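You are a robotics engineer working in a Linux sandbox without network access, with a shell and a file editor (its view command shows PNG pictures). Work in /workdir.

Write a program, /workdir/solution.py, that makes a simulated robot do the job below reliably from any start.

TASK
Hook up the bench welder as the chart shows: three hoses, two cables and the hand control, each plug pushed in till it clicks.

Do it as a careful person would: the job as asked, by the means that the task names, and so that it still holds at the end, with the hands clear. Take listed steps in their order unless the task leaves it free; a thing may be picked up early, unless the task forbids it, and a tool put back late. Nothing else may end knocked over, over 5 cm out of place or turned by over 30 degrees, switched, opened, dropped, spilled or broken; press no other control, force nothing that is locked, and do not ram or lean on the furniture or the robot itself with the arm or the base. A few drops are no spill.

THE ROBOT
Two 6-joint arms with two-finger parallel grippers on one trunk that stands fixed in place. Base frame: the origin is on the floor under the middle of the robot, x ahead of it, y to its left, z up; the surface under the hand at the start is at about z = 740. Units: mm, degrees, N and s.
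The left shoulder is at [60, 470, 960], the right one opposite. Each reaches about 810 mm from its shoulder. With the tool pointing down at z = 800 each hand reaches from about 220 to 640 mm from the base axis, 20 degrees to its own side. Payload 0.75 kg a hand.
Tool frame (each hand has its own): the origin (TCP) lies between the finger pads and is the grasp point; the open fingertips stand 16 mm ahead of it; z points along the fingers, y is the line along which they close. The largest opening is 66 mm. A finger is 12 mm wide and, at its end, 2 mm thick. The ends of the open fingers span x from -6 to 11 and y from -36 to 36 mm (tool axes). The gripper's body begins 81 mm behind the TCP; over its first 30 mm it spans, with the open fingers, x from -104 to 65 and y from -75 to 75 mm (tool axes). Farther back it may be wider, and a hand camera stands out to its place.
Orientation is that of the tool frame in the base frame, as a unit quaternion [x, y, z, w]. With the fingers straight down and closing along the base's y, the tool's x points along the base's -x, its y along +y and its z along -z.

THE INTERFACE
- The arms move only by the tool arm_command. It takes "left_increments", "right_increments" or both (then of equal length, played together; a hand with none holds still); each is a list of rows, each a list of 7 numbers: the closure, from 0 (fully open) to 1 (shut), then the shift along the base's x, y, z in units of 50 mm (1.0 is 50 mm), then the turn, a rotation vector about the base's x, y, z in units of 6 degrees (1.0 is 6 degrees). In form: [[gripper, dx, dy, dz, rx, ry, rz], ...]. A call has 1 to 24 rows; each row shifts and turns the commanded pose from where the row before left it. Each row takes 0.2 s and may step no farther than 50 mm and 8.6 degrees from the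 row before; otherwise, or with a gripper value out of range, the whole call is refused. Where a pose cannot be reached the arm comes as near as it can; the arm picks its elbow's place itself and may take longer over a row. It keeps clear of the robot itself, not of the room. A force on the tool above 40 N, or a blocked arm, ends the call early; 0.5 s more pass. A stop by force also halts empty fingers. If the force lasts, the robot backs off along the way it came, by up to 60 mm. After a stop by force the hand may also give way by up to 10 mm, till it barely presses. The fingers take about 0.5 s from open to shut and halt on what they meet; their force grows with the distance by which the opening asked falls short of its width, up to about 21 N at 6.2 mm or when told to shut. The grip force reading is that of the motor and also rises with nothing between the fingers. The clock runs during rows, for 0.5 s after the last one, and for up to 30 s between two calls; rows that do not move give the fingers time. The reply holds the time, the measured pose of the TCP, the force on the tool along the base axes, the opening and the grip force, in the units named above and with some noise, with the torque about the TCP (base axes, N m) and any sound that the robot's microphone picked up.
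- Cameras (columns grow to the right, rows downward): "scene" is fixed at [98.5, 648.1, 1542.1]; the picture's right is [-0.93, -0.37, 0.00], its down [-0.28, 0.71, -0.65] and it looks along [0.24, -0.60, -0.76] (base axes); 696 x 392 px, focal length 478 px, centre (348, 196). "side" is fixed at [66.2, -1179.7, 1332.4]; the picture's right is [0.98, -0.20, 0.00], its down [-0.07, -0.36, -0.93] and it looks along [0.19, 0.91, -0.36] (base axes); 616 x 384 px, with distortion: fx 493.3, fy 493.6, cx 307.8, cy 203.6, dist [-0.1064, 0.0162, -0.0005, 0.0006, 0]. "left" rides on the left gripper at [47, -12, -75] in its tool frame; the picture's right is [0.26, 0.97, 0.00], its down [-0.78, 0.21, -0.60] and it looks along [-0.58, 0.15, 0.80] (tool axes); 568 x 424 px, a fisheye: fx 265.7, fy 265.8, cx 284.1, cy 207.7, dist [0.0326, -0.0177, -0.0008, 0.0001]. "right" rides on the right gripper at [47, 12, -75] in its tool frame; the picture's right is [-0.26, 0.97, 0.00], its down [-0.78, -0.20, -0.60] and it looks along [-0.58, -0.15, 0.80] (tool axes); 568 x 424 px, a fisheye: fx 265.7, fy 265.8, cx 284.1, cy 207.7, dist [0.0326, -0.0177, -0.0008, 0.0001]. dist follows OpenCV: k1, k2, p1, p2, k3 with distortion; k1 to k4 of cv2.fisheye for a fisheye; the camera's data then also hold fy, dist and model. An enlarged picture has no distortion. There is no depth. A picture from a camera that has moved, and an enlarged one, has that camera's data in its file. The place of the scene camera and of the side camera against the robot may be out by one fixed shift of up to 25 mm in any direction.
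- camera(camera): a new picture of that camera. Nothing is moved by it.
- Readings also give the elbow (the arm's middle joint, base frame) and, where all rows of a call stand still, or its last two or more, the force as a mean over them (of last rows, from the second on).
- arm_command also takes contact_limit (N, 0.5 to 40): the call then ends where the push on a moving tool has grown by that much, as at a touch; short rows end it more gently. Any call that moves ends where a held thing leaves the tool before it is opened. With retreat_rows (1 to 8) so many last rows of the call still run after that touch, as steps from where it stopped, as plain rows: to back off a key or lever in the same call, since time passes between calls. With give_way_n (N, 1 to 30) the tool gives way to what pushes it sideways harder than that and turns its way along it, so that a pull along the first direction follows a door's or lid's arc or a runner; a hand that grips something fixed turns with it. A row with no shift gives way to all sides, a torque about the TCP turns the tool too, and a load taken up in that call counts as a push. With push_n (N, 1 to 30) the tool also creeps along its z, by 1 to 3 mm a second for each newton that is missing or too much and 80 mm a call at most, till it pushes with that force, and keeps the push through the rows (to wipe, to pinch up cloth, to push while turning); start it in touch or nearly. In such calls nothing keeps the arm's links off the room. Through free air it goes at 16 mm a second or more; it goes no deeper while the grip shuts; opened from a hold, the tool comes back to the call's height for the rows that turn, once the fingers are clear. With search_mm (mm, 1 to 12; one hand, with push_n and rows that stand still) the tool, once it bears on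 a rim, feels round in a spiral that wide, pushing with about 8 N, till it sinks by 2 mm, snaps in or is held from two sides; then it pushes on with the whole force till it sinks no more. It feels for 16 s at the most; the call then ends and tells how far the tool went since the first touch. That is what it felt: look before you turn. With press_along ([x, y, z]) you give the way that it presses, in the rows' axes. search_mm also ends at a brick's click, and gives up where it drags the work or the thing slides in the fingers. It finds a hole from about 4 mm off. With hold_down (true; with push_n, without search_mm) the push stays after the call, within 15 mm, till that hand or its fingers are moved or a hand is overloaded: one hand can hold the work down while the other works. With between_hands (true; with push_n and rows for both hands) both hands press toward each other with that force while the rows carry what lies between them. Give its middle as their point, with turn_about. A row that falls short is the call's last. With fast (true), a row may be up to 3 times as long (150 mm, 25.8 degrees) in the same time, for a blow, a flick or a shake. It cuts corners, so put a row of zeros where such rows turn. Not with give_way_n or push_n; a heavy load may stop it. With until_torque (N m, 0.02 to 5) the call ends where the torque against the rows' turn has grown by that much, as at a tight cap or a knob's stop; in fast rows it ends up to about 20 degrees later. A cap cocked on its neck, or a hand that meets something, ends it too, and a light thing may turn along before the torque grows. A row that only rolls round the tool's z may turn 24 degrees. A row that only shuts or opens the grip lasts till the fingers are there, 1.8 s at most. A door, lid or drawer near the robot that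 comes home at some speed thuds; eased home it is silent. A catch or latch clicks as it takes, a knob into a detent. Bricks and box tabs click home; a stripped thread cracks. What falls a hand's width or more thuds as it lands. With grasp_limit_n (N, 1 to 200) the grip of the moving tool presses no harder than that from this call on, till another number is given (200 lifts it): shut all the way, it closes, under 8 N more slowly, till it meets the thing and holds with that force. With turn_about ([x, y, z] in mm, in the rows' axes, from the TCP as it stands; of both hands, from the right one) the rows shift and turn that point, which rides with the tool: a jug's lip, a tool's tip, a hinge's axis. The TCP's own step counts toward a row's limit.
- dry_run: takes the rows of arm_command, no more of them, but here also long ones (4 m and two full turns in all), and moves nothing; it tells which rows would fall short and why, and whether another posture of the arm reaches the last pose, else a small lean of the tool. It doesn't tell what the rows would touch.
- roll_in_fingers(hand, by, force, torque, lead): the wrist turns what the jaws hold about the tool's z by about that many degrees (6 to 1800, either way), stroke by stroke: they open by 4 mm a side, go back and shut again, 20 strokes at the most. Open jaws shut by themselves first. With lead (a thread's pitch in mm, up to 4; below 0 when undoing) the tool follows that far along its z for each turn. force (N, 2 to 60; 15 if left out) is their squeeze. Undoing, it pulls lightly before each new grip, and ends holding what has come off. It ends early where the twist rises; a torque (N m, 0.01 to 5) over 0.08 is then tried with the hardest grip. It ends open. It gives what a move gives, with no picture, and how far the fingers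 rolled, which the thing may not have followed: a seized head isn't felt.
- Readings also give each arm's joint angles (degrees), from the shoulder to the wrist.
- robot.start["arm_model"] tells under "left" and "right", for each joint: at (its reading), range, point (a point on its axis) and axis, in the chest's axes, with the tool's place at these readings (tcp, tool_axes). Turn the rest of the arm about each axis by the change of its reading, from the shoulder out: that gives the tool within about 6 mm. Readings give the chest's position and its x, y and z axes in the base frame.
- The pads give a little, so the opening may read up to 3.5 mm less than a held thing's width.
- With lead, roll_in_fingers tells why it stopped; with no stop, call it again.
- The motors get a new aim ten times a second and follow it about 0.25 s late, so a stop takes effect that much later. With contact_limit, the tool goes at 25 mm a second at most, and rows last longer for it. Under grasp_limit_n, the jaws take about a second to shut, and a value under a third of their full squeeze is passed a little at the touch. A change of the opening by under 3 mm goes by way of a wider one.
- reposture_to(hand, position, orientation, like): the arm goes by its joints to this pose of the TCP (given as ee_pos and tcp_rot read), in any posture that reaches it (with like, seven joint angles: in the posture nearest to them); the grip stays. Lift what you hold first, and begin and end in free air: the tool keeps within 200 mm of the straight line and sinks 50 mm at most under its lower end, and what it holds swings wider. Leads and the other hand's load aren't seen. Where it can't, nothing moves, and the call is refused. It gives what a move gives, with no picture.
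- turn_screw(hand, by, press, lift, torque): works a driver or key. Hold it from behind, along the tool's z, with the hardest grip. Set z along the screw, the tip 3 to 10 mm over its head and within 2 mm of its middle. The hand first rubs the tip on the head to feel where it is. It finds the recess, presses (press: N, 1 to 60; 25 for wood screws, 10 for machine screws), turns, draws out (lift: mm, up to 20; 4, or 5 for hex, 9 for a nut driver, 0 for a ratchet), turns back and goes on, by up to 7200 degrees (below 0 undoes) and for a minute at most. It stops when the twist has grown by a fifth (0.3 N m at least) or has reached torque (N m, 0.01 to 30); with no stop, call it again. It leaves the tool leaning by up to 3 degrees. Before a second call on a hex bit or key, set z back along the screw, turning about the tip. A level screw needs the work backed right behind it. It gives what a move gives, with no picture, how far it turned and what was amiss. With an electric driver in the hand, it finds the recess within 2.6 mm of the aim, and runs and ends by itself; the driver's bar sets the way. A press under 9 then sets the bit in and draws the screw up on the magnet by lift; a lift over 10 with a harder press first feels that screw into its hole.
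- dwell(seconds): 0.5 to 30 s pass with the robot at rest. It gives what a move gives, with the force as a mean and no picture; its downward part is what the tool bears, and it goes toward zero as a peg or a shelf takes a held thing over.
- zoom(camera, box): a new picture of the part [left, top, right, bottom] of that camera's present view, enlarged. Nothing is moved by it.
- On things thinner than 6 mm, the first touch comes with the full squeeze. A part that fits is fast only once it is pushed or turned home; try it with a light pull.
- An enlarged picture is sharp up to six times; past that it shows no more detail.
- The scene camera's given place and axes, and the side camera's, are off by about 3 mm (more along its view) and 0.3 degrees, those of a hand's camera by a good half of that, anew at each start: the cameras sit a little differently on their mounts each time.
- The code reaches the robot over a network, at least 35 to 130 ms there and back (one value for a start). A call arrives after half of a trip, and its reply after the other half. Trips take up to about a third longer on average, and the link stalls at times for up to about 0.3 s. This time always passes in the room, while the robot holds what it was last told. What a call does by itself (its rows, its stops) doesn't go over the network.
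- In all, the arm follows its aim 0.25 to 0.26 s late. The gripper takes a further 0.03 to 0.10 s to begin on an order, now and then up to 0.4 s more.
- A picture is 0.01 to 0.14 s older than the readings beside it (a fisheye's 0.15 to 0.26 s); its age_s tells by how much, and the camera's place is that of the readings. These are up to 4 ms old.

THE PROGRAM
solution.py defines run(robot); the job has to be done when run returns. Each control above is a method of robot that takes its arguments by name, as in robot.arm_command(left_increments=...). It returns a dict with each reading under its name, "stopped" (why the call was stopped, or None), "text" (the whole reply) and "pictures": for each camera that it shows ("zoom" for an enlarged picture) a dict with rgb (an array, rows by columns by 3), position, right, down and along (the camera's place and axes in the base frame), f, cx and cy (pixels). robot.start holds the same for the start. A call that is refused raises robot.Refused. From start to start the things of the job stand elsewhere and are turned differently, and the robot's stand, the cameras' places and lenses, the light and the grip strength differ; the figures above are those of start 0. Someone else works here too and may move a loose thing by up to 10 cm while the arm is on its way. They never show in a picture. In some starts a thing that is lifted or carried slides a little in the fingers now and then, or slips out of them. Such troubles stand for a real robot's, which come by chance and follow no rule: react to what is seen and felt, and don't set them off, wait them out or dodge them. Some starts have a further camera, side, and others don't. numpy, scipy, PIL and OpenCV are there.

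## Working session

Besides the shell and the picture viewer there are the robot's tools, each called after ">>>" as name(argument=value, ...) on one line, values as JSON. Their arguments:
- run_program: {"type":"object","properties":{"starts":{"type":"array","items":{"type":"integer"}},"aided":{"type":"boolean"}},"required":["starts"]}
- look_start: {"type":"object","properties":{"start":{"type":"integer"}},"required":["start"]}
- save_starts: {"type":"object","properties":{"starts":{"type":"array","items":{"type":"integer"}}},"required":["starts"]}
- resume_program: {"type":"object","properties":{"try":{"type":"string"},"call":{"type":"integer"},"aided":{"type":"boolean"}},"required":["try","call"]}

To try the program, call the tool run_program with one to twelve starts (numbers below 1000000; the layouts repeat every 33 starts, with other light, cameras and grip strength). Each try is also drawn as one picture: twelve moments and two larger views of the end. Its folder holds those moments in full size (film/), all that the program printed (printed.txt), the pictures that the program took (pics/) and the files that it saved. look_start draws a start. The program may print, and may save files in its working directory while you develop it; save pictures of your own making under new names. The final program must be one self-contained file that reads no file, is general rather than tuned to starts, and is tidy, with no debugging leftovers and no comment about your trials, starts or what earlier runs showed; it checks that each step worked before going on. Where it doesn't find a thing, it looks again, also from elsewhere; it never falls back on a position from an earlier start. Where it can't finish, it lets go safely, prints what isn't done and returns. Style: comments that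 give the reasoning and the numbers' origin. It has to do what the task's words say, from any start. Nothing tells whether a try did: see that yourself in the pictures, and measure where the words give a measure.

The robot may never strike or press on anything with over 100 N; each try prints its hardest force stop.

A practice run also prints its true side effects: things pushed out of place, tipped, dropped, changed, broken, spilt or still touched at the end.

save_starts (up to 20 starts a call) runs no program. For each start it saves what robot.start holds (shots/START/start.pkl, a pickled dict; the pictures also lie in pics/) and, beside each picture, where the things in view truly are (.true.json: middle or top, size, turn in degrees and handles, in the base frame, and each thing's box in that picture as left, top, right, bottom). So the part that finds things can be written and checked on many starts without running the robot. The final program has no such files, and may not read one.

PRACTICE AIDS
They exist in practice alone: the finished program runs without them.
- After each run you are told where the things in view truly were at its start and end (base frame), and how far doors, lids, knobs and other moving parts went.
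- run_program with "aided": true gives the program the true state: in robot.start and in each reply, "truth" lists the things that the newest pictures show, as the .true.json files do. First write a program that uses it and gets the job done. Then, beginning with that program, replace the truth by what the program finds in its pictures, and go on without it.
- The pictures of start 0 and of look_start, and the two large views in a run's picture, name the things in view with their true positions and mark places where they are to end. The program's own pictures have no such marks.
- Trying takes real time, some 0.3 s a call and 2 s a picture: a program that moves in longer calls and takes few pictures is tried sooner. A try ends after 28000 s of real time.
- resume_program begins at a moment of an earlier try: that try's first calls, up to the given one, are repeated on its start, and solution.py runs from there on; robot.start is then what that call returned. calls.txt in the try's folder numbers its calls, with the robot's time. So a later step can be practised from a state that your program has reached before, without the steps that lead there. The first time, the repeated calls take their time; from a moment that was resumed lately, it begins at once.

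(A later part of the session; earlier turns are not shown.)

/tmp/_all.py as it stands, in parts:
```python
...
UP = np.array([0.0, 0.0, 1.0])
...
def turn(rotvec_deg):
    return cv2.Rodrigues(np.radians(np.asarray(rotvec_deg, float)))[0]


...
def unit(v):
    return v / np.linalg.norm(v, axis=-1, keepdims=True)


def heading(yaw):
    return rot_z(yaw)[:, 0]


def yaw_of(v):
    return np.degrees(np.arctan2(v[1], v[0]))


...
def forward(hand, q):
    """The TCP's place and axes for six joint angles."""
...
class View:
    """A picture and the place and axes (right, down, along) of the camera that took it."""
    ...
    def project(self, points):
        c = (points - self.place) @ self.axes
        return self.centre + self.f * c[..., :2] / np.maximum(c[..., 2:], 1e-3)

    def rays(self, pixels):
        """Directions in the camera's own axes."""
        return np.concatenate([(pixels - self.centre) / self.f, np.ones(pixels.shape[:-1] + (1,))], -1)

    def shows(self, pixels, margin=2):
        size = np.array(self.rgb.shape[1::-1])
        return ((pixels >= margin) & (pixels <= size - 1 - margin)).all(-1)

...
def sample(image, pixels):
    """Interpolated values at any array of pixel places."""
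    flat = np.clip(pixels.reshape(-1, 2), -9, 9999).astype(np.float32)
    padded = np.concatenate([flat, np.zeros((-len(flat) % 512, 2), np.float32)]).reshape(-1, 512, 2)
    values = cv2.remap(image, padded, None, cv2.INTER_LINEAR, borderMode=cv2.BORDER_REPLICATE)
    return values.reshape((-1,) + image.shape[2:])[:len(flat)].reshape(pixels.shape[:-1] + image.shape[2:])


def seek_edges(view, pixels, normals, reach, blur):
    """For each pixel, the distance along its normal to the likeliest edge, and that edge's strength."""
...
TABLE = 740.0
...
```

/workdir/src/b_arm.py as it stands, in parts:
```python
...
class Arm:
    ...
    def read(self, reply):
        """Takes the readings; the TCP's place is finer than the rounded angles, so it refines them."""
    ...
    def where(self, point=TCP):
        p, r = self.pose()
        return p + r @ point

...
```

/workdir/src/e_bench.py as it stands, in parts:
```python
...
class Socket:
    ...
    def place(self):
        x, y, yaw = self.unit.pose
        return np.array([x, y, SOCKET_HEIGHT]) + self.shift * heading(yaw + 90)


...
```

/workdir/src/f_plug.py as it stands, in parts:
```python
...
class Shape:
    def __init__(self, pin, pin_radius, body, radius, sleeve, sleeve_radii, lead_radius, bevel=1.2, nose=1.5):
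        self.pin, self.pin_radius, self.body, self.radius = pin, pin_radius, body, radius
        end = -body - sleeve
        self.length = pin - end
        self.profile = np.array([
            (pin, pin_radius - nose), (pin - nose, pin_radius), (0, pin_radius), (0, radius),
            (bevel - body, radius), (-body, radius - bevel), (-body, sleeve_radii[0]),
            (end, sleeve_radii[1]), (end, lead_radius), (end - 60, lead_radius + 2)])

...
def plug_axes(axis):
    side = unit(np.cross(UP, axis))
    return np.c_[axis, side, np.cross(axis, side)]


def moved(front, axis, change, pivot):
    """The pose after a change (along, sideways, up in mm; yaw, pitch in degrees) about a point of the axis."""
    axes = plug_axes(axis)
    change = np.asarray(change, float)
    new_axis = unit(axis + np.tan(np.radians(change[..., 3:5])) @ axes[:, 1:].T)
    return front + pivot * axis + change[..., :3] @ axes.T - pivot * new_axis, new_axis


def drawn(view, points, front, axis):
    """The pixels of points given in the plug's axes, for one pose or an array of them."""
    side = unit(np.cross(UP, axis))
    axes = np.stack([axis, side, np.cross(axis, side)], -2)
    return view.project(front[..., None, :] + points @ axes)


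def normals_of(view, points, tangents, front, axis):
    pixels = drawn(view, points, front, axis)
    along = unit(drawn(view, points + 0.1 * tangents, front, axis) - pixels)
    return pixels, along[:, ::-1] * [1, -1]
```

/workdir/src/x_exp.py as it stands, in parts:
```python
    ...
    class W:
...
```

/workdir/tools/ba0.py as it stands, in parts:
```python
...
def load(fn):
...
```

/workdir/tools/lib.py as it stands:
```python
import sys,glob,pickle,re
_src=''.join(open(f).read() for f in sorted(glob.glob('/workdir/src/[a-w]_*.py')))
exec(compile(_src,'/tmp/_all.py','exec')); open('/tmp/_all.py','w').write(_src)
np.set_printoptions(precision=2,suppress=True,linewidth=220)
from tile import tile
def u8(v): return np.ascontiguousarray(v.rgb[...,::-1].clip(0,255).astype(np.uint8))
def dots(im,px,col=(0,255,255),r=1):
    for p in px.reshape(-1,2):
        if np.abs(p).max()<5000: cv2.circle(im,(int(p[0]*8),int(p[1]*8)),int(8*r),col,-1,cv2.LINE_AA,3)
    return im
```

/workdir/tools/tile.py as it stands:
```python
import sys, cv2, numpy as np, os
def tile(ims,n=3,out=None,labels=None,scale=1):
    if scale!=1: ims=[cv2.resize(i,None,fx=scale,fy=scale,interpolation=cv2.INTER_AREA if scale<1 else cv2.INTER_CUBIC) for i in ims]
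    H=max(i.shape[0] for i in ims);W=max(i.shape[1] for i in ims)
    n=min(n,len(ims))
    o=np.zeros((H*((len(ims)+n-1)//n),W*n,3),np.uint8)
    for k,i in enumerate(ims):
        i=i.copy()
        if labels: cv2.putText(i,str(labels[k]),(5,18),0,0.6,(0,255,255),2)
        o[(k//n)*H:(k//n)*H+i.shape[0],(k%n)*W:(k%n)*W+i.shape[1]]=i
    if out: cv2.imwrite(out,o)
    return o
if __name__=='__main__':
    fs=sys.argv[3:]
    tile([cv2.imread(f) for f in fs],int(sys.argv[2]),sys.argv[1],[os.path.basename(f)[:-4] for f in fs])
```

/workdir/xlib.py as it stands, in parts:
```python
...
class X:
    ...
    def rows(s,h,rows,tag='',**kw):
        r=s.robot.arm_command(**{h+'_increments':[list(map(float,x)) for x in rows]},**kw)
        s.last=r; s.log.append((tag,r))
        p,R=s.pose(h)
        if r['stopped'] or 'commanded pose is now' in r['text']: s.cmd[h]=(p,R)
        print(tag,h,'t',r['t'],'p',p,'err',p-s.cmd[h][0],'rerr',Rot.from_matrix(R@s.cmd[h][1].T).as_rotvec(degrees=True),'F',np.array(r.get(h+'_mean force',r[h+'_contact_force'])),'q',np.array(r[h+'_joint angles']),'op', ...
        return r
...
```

```bash
cd /workdir; cat tools/tau2.py | head -40; cat >> src/f_plug.py <<'E'


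SCATTER = np.random.default_rng(0).normal(size=(1200, 5))
SCATTER[0] = 0


def fit_plug(view, shape, front, axis, spread, visible=None):
    """The pose near the given one whose outline the picture's edges bear out best.

    spread is the doubt about each of the five changes of `moved`; visible(points) masks what the
    fingers hide.  Returns the pose and the share of the outline that has an edge."""
    pivot = -shape.body / 2
    scale = view.f / np.linalg.norm(front + pivot * axis - view.place)       # pixels per mm
    spread = np.asarray(spread, float)
    change = np.zeros(5)

    def outline():
        pose = moved(front, axis, change, pivot)
        axes = plug_axes(pose[1])
        points, tangents, _ = shape.outline((view.place - pose[0]) @ axes)
        keep = visible(pose[0] + points @ axes.T) if visible else slice(None)
        return (points[keep], *normals_of(view, points[keep], tangents[keep], *pose))

    # First a scatter of trial poses that narrows round the best, on edges that get sharper with it.
    for share in (1.0, 0.5, 0.3, 0.15):
        points, _, normals = outline()
        trials = change + share * spread * SCATTER
        blur = float(np.clip(round(0.3 * share * scale * spread[:3].max()), 1, 6))
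        contrast = view.contrast(drawn(view, points, *moved(front, axis, trials, pivot)), normals, blur)
        change = trials[np.argmax(np.minimum(contrast, 0.3).mean(1) - 0.001 * ((trials / spread) ** 2).sum(1))]
    # Then least squares on the nearest edges.  A dozen facets stand in for each circle: 0.1 mm of scatter.
    noise = 0.4 + 0.1 * scale
    for reach in noise * np.array([5, 4, 3, 2.5, 2.5]):
        points, pixels, normals = outline()
        gaps, strength = seek_edges(view, pixels, normals, reach, 1.0)
        steps = drawn(view, points, *moved(front, axis, change + 0.01 * np.eye(5), pivot))
        slopes = ((steps - pixels) * normals).sum(-1).T / 0.01
        step = np.zeros(5)
        for _ in range(4):
            # Neighbouring points err alike, so each counts for a quarter.
            weight = 0.25 * np.minimum(strength / 0.12, 1) ** 2 / (noise ** 2 + (gaps - slopes @ step) ** 2)
            step = np.linalg.solve(slopes.T * weight @ slopes + np.diag(spread ** -2.0),
                                   slopes.T * weight @ gaps - change / spread ** 2)
        change = change + step
    support = np.mean((strength > 0.05) & (np.abs(gaps - slopes @ step) < 1.3 * noise))
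    return (*moved(front, axis, change, pivot), support)
E
cat > tools/data.py <<'E'
from lib import *
SH={'red':Shape(16,3.5,32,7.87,9,(4.8,4.1),3,1.5,1.2),'green':Shape(16,2.75,30,7.37,9,(4.5,4.0),3,1.5,1.0),'black':Shape(18,4.5,42,10.82,9,(6.6,4.3),3.5,1.5,1.5),'grey':Shape(12,5.5,30,8.85,9,(5.4,3.6),2.5,1.5,1.0)}
SH['blue']=SH['red']; SH['yellow']=SH['black']
def view_of(l):
    p,r=forward(l['hand'],l['q']+l['offset']); m=l['mount']; e=l['mount_error']
    return View(l['pic'],p+r@(m[0]+e[:3]),r@turn(e[3:])@m[1])
def truths(l):
    out=[]
    for t in l['truth'] or []:
        n=t['name'].split()
        if n[1]=='plug':
            sh=SH[n[0]]; ax=heading(t['yaw']+90); out.append((n[0],np.array(t['centre'])+ax*(sh.length/2-sh.pin),ax))
        if t['name']=='grey lead':
            c=np.array(t['corners'][0]); out.append(('grey',c+[40,0,0],heading(0)))
    return out
def draw(im,v,sh,fr,ax,col=(0,255,255),vis=None):
    A=plug_axes(ax); pts=sh.outline((v.place-fr)@A)[0]; W=fr+pts@A.T
    if vis: W=W[vis(W)]
    return dots(im,v.project(W),col,0.8)
def crop(im,c,h):
    return cv2.getRectSubPix(im,(2*h,2*h),(float(c[0]),float(c[1])))
E
cat > tools/t2.py <<'E'
from data import *
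import time
ims=[];labs=[];rows={}
for d in sorted(glob.glob('../runs/01[89]*')):
    for l in pickle.load(open(d+'/log.pkl','rb')):
        if 'look' not in l['tag']: continue
        v=view_of(l); lg=np.log(v.smooth+14); tab=np.median(lg[:284].reshape(-1,3),0)
        for n,fr,ax in truths(l):
            sh=SH[n]; c=v.project(fr-15*ax)
            if not v.shows(c,70) or c[1]>430 or abs(fr[1]-l['socket'][0][1])>45: continue
            t=time.time(); f2,a2,sup=fit_plug(v,sh,fr,ax,[3,3,1.5,4,1] if n!='grey' else [6,8,1.5,14,1]); t=time.time()-t
            def tint(s): x=sample(lg,v.project(f2+np.array(s)[:,None]*a2)).mean(0)-tab; return [x[0]-x[1],x[2]-x[1],x.mean()]
            rows.setdefault(n,[]).append(np.r_[f2-fr,yaw_of(a2)-yaw_of(ax),sup,tint(np.linspace(-.7,-.1,5)*sh.body),tint([sh.pin-2,sh.pin-3]),tint([-sh.body-5,-sh.body-6])])
            if n in('grey','black') or sup<.5: ims.append(crop(draw(u8(v),v,sh,f2,a2),c,80)); labs.append(f'{sup:.2f}')
for n,r in rows.items(): r=np.array(r); print(n,len(r)); print(np.percentile(r,[5,50,95],axis=0))
print(t)
tile(ims,11,'/workdir/v/a.png',labs,1)
E
cd tools; python3 t2.py
```

```text
import pickle,sys,numpy as np
sys.path.insert(0,'/workdir/tools')
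from kin2 import fk,Rot
np.set_printoptions(precision=2,suppress=True,linewidth=220,formatter={'float':lambda x:'%5.2f'%x})
L=pickle.load(open(sys.argv[1],'rb'))
for tag,d,n,aim,q,r in L:
    p,R,A,P=fk('left',q); p0,R0,_,_=fk('left',aim)
    print('%4s %5.3f'%(tag,np.max(d)),p-p0,Rot.from_matrix(R@R0.T).as_rotvec(degrees=True),np.array(r['left_mean force']))
red 22
[[-7.21 -4.68 -2.46 -0.99  0.55  0.41  0.1  -0.6   0.07 -0.49 -0.4  -0.1   0.14 -1.06]
 [-0.02 -0.03 -0.92 -0.07  0.7   0.89  0.13 -0.12  0.14 -0.43  0.01  0.38  0.16 -0.64]
 [ 4.7   6.86  0.18  0.75  0.8   0.99  0.38  0.13  0.36 -0.08  0.29  0.72  0.21 -0.06]]
blue 17
[[-8.46 -3.33 -2.53 -0.81  0.62 -0.52  0.7  -0.4  -0.   -0.48 -0.25 -0.49  0.18 -1.07]
 [-1.2   0.83 -0.5   0.62  0.68 -0.45  0.74  0.03  0.08 -0.43  0.06 -0.33  0.51 -0.51]
 [ 3.9   6.64  0.74  1.27  0.81 -0.41  0.76  0.32  0.17  0.05  0.4  -0.06  0.7   0.04]]
black 19
[[-7.63 -4.54 -3.15 -0.84  0.56 -0.08  0.18 -0.5   0.   -0.45 -0.25 -0.09  0.19 -0.84]
 [ 2.05 -0.15 -2.45  0.33  0.68 -0.07  0.19 -0.39  0.1  -0.38 -0.   -0.08  0.21 -0.6 ]
 [ 5.95  6.69 -1.16  1.2   0.84 -0.05  0.2  -0.15  0.13  0.04  0.27 -0.05  0.23 -0.36]]
green 19
[[-8.32 -4.89 -1.43 -0.52  0.54 -0.76 -0.29 -0.21 -0.01 -0.49 -0.03 -0.71 -0.24 -0.79]
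 [ 0.62  0.02 -0.71  0.15  0.63 -0.67 -0.26 -0.03  0.12 -0.44  0.12 -0.46 -0.13 -0.48]
 [ 2.58  5.91  1.2   0.96  0.78 -0.63 -0.23  0.05  0.18 -0.39  0.23 -0.13  0.15 -0.27]]
grey 9
[[-11.53  -8.36  -0.85  -8.1    0.37  -0.12   0.21   0.19  -0.12   0.2    0.29  -0.12   0.21  -0.43]
 [ -4.84   3.24  -0.01   4.58   0.46  -0.11   0.22   0.42  -0.11   0.2    0.47  -0.11   0.22  -0.04]
 [  0.24   6.17   0.81   6.91   0.59  -0.09   0.26   0.57  -0.09   0.25   0.62  -0.09   0.26   0.31]]
yellow 18
[[-7.17 -5.36 -1.98 -0.47  0.61  0.08 -0.97  0.03  0.09 -0.59 -0.12 -0.1  -0.74 -0.73]
 [-0.72 -0.53 -0.7   0.21  0.71  0.1  -0.87  0.21  0.11 -0.45  0.18  0.01 -0.15 -0.44]
 [ 6.86  4.82 -0.24  1.04  0.78  0.12 -0.66  0.51  0.12 -0.38  0.47  0.1   0.26  0.33]]
0.3722529411315918
```

View /workdir/v/a.png

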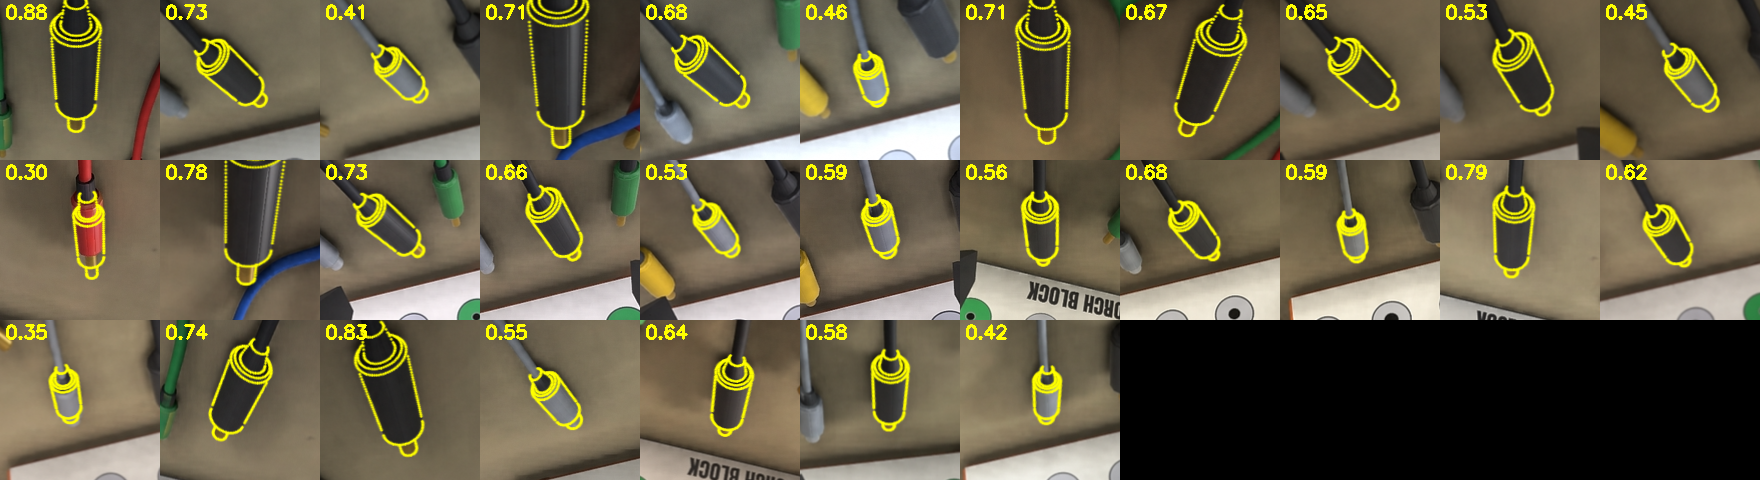

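```bash
cd /workdir; cat > src/g_find.py <<'E'


# ---------------------------------------------------------------------------
# Finding plugs on the table.  A tint is (red over green, blue over green,
# brightness), in logarithms and against the table's, which takes out the light.
# ---------------------------------------------------------------------------
TINTS = {'red': (0.9, 0.15, -0.1), 'blue': (-0.46, 0.74, 0.0), 'green': (-0.68, -0.26, -0.1),
         'yellow': (0.1, -0.86, 0.15), 'black': (-0.07, 0.2, -0.55), 'grey': (-0.11, 0.23, 0.25),
         'brass': (0.11, -0.44, -0.1)}
# The plugs' sizes as close pictures give them; the body's radius is the mean one of its twelve facets.
WATER_PLUG = Shape(pin=16, pin_radius=3.5, body=32, radius=7.87, sleeve_radii=(4.8, 4.1), lead_radius=3.0)
CABLE_PLUG = Shape(pin=18, pin_radius=4.5, body=42, radius=10.82, sleeve_radii=(6.6, 4.3), lead_radius=3.5)
SHAPES = {'red': WATER_PLUG, 'blue': WATER_PLUG, 'black': CABLE_PLUG, 'yellow': CABLE_PLUG,
          'green': Shape(pin=16, pin_radius=2.75, body=30, radius=7.37, sleeve_radii=(4.5, 4.0), lead_radius=3.0),
          'grey': Shape(pin=12, pin_radius=5.5, body=30, radius=8.85, sleeve_radii=(5.4, 3.6), lead_radius=2.5)}


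def tints_of(view):
    red, green, blue = np.moveaxis(np.log(view.smooth + 14.0), -1, 0)
    tints = np.dstack([red - green, blue - green, (red + green + blue) / 3])
    tints[..., :2] -= np.median(tints[:len(tints) // 2, :, :2], (0, 1))     # the upper half is mostly table
    bare = np.float32(np.linalg.norm(tints[..., :2], axis=-1) < 0.08) + 1e-4
    # The hand shades the table unevenly, so brightness is taken against the bare table close by.
    tints[..., 2] -= cv2.GaussianBlur(bare * tints[..., 2], (0, 0), 25) / cv2.GaussianBlur(bare, (0, 0), 25)
    return tints


def likeness(tints, colour):
    tint = np.array(TINTS[colour])
    width = 0.02 + 0.36 * np.linalg.norm(tint[:2])
    widths = (width, width, 0.35 if colour in ('black', 'grey') else 0.7)
    return np.float32(np.exp(-0.5 * (((tints - tint) / widths) ** 2).sum(-1)))


def find_plugs(view, colour, allowed):
    """The poses (front, axis) and scores of the plugs of a colour that lie where allowed(points) holds."""
    shape, tints = SHAPES[colour], tints_of(view)
    body, pin, sleeve = (likeness(tints, c) for c in (colour, 'grey' if colour == 'grey' else 'brass', 'black'))
    grid = np.mgrid[-350:350:2.5, -350:350:2.5].reshape(2, -1).T + view.place[:2]
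    middles = np.c_[grid, np.full(len(grid), TABLE + shape.radius)]
    pixels = view.project(middles)
    middles = middles[view.shows(pixels, 8) & (sample(body, pixels) > 0.4) & allowed(middles)][:, None]
    if not len(middles):
        return []
    half, yaws, scores = shape.body / 2, np.arange(-180, 180, 7.5), []
    for yaw in yaws:
        axis, ray = heading(yaw), unit(middles - view.place)
        across = unit(np.cross(axis, ray))
        # The body's ends hide so much of the pin or the sleeve beyond them.
        lean = ray @ axis / np.linalg.norm(np.cross(axis, ray), axis=-1)

        def mean(image, alongs, sides, shift=0.0):
            s, t = (a.reshape(-1, 1) for a in np.meshgrid(alongs, sides))
            return sample(image, view.project(middles + (s + np.reshape(shift, (-1, 1, 1))) * axis + t * across)).mean(1)

        hidden = np.clip(shape.radius * lean, 0, shape.pin - 1)
        scores.append(mean(body, np.linspace(-0.6, 0.9, 5) * half, np.array([-0.7, 0, 0.7]) * shape.radius)
                      - mean(body, np.linspace(-0.8, 0.8, 4) * half, np.array([-1.4, 1.4]) * shape.radius)
                      + 0.4 * mean(pin, half + shape.pin * np.array([0.4, 0.6]), [0], 0.5 * hidden)
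                      - 0.4 * mean(body, [half + 3], np.array([-0.9, 0.9]) * shape.radius, 0.5 * hidden)
                      + 0.3 * mean(sleeve, [-half - 3, -half - 6], [-2, 2]))
    scores, found = np.array(scores), []
    while scores.max() > 0.6:
        k, i = np.unravel_index(scores.argmax(), scores.shape)
        found.append((middles[i, 0] + half * heading(yaws[k]), heading(yaws[k]), scores[k, i]))
        scores[:, np.linalg.norm(middles - middles[i], axis=-1)[:, 0] < shape.body] = 0
    return found
E
python3 - <<'E'
s=open('/workdir/src/f_plug.py').read()
s=s.replace("def __init__(self, pin, pin_radius, body, radius, sleeve, sleeve_radii, lead_radius, bevel=1.2, nose=1.5):","def __init__(self, pin, pin_radius, body, radius, sleeve_radii, lead_radius, sleeve=9.0, bevel=1.5, nose=1.2):")
open('/workdir/src/f_plug.py','w').write(s)
s=open('/workdir/tools/data.py').read().split('\n')
s[1]='SH=SHAPES'; s[2]=''
open('/workdir/tools/data.py','w').write('\n'.join(s))
E
cat > tools/t3.py <<'E'
from data import *
import time
ims=[];labs=[];rows={};false={};T=[]
for d in sorted(glob.glob('../runs/01[89]*')):
    for l in pickle.load(open(d+'/log.pkl','rb')):
        if 'look' not in l['tag']: continue
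        v=view_of(l); S=l['sockets']
        def allowed(P):
            ok=np.ones(len(P),bool)
            for _,p,n in S: ok&=~(((P-p)@n>-15)&(np.abs((P-p)@np.cross(UP,n))<45))
            return ok&(P[:,0]>215)&(P[:,0]<600)
        for n in SHAPES:
            sh=SH[n]; tr=[t for t in truths(l) if t[0]==n]
            if not any(abs(t[1][1]-l['socket'][0][1])<70 for t in tr): continue
            t=time.time(); F=find_plugs(v,n,allowed); T.append(time.time()-t)
            for fr,ax,sc in F:
                e=min(tr,key=lambda t:np.linalg.norm(t[1]-fr))
                if np.linalg.norm(e[1]-fr)<22 and e[2]@ax>.9: rows.setdefault(n,[]).append([sc,abs(yaw_of(ax)-yaw_of(e[2])),np.linalg.norm(e[1]-fr)])
                else: false.setdefault(n,[]).append(round(sc,2)); ims.append(crop(draw(u8(v),v,sh,fr,ax),v.project(fr-15*ax),80)); labs.append(f'F {n} {sc:.2f}')
            for _,fr,ax in tr:
                c=v.project(fr-15*ax)
                if v.shows(c,40) and c[1]<430 and abs(fr[1]-l['socket'][0][1])<100 and not any(np.linalg.norm(f[0]-fr)<22 for f in F): ims.append(crop(u8(v),c,80)); labs.append('miss '+n)
for n,r in rows.items(): r=np.array(r); print(n,len(r),np.percentile(r,[0,10,50,90,100],axis=0).T.ravel(),false.get(n))
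print(np.mean(T),np.max(T))
tile(ims[:66],11,'/workdir/v/a.png',labs,1)
E
cd tools; python3 t3.py
```

```text
red 35 [ 0.99  1.11  1.3   1.47  1.49  0.    0.4   2.    3.9   4.5   0.24  1.26  6.52  8.63 10.96] [np.float32(0.61), np.float32(0.63)]
blue 49 [ 0.76  1.17  1.33  1.51  1.57  0.    0.    2.5   4.6  11.5   0.24  2.41  6.38  8.7  10.48] [np.float32(0.62), np.float32(0.73), np.float32(0.71), np.float32(0.66), np.float32(0.63), np.float32(0.72), np.float32(0.67), np.float32(0.62), np.float32(0.61), np.float32(0.65), np.float32(0.61), np.float32(0.65), np.float32(0.63)]
black 46 [0.89 1.06 1.34 1.53 1.59 0.5  0.5  1.5  3.75 6.   1.07 1.72 6.54 8.75 9.38] [np.float32(0.67), np.float32(0.72), np.float32(0.6), np.float32(0.79), np.float32(0.78), np.float32(0.62), np.float32(0.64), np.float32(0.62), np.float32(0.64), np.float32(0.62), np.float32(0.76), np.float32(0.67), np.float32(0.62), np.float32(0.9), np.float32(0.75), np.float32(0.71), np.float32(0.68), np.float32(0.63), np.float32(0.6), np.float32(0.63), np.float32(0.65), np.float32(0.65), np.float32(0.64), np.float32(0.64), np.float32(0.69), np.float32(0.64), np.float32(0.68), np.float32(0.63), np.float32(0.74), np.float32(0.79), np.float32(0.69), np.float32(0.7), np.float32(0.71), np.float32(0.64), np.float32(0.72), np.float32(0.69), np.float32(0.67), np.float32(0.65), np.float32(0.73), np.float32(0.63), np.float32(0.61), np.float32(0.7), np.float32(0.61), np.float32(0.69), np.float32(0.63), np.float32(0.62), np.float32(0.7), np.float32(0.67), np.float32(0.66), np.float32(0.63), np.float32(0.89), np.float32(0.79), np.float32(0.68), np.float32(0.65), np.float32(0.77), np.float32(0.7), np.float32(0.65), np.float32(0.65), np.float32(0.8), np.float32(0.78)]
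green 42 [ 1.    1.1   1.25  1.49  1.53  0.    0.1   1.75  3.95  4.    0.63  1.91  4.48  8.55 10.61] [np.float32(0.63), np.float32(0.66), np.float32(0.62), np.float32(0.64), np.float32(0.63), np.float32(0.72), np.float32(0.6)]
grey 23 [ 1.28  1.33  1.37  1.46  1.49  0.    0.    7.5   7.5  15.    2.35  2.48  6.44 10.04 10.73] [np.float32(0.88), np.float32(0.78), np.float32(0.73), np.float32(0.7), np.float32(0.9), np.float32(0.73), np.float32(0.72), np.float32(0.72), np.float32(0.7), np.float32(0.91), np.float32(0.84), np.float32(0.78), np.float32(0.72), np.float32(0.67), np.float32(0.9), np.float32(0.79), np.float32(0.75), np.float32(0.75), np.float32(0.65), np.float32(0.95), np.float32(0.74), np.float32(0.72), np.float32(0.68), np.float32(0.66), np.float32(0.65), np.float32(0.94), np.float32(0.89), np.float32(0.88), np.float32(0.79), np.float32(0.71), np.float32(0.68), np.float32(0.61), np.float32(0.96), np.float32(0.81), np.float32(0.69), np.float32(0.95), np.float32(0.76), np.float32(0.74), np.float32(0.62), np.float32(0.95), np.float32(0.76), np.float32(0.71), np.float32(0.83), np.float32(0.7), np.float32(0.7), np.float32(0.67), np.float32(0.61), np.float32(0.88), np.float32(0.87), np.float32(0.73), np.float32(0.69), np.float32(0.69), np.float32(0.9), np.float32(0.69), np.float32(0.66), np.float32(0.65), np.float32(0.63), np.float32(0.62), np.float32(0.9), np.float32(0.81), np.float32(0.76), np.float32(0.71), np.float32(0.67), np.float32(0.62), np.float32(0.62), np.float32(0.83), np.float32(0.83), np.float32(0.81), np.float32(0.76), np.float32(0.75), np.float32(0.67), np.float32(0.67), np.float32(0.93), np.float32(0.81), np.float32(0.75), np.float32(0.93), np.float32(0.78), np.float32(0.77), np.float32(0.72), np.float32(0.64), np.float32(0.64), np.float32(0.88), np.float32(0.78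), np.float32(0.77), np.float32(0.77), np.float32(0.71), np.float32(0.9), np.float32(0.8), np.float32(0.79), np.float32(0.66), np.float32(0.61), np.float32(0.93), np.float32(0.73), np.float32(0.71), np.float32(0.69), np.float32(0.91), np.float32(0.82), np.float32(0.7), np.float32(0.67), np.float32(0.9), np.float32(0.86), np.float32(0.76), np.float32(0.64), np.float32(0.63), np.float32(0.61), np.float32(0.89), np.float32(0.76), np.float32(0.67), np.float32(0.65), np.float32(0.83), np.float32(0.82), np.float32(0.77), np.float32(0.71), np.float32(0.66), np.float32(0.66), np.float32(0.65), np.float32(0.63)]
yellow 32 [ 0.92  1.28  1.52  1.56  1.6   0.    0.5   2.    4.35  7.    0.92  1.86  3.94  9.95 11.04] [np.float32(1.01), np.float32(0.84), np.float32(0.65), np.float32(0.63), np.float32(0.62), np.float32(0.74), np.float32(0.7), np.float32(0.76), np.float32(0.65), np.float32(0.68), np.float32(0.75), np.float32(0.64), np.float32(0.62), np.float32(0.71), np.float32(0.68), np.float32(0.61), np.float32(0.69), np.float32(0.63), np.float32(0.67), np.float32(0.65), np.float32(0.61)]
0.34399007481230787 0.7450134754180908
```

View /workdir/v/a.png

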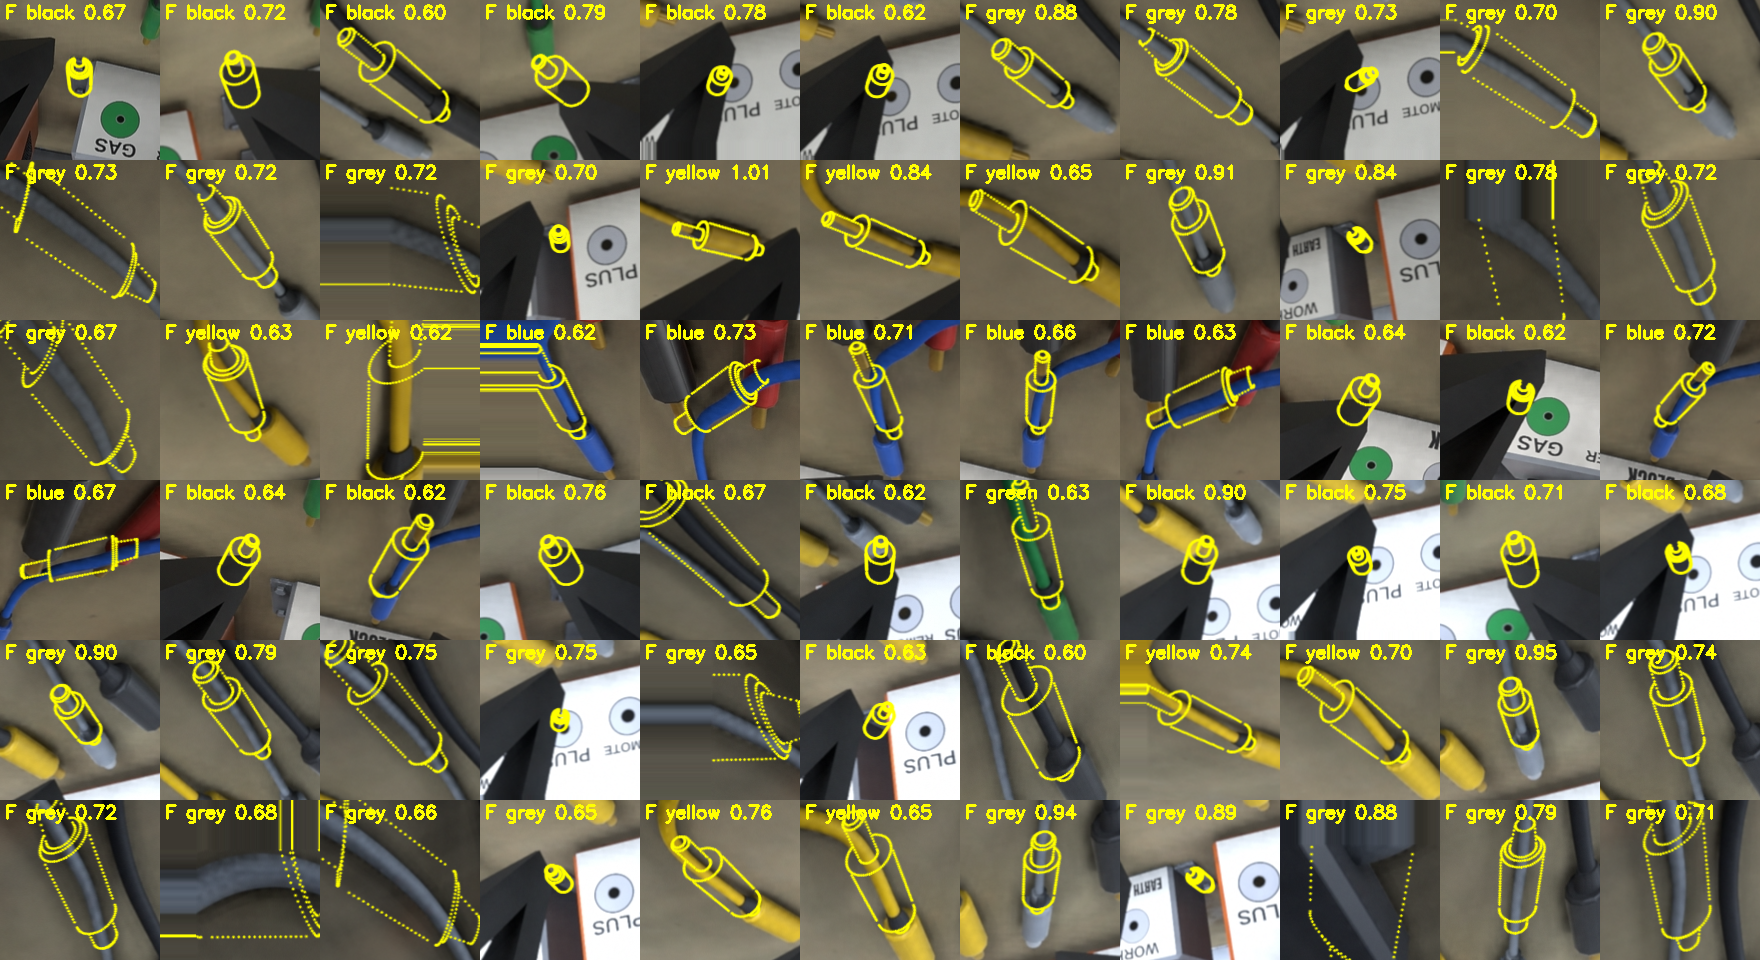

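```bash
cd /workdir; cat > tools/t4.py <<'E'
from data import *
def hid(eye,P,w,kx=0.12,kx2=.12,ky=0.42,x1=11,x0=6):
    out=np.zeros(len(P),bool)
    for side in(-1,1):
        N=np.array([[0,-side,0],[0,side,ky],[0,0,1],[1,0,kx],[-1,0,kx2]]); lim=np.array([-w/2,w/2+3+ky*16,16,x1+16*kx,x0+16*kx2])
        b=(P-eye)@N.T; t=(lim-N@eye)/(b+1e-9)
        out|=np.where(b<0,t,0).max(1)<np.where(b>0,t,1).min(1)
    return out
ims=[]
L=pickle.load(open('../runs/016_start0/log.pkl','rb')); M=pickle.load(open('../runs/018_start0/log.pkl','rb')); M2=pickle.load(open('../runs/019_start24/log.pkl','rb'))
ref={l['hand']:l for l in M}
for l in [x for x in L if x['tag'] in('red pre20','red stand','grey pre20','grey stand','yellow stand','black stand')]+[M[1],M[7],M2[1],M2[7]]:
    r=l if 'mount' in l else ref[l['hand']]; eye=r['mount'][0]+r['mount_error'][:3]; v=View(l['pic'],eye,r['mount'][1])
    px=np.mgrid[:568,:568][::-1].reshape(2,-1).T.astype(float); P=eye+300*v.rays(px)@v.axes.T
    m=hid(eye,P,l['opening']).reshape(568,568).astype(np.uint8); im=u8(v); im=(255*(im/255)**.6).astype(np.uint8)
    cv2.drawContours(im,cv2.findContours(m,cv2.RETR_LIST,1)[0],-1,(0,255,255),1); ims.append(im)
tile(ims,5,'/workdir/v/a.png',None,.7)
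E
cd tools; python3 t4.py
```

```text
(no output)
```

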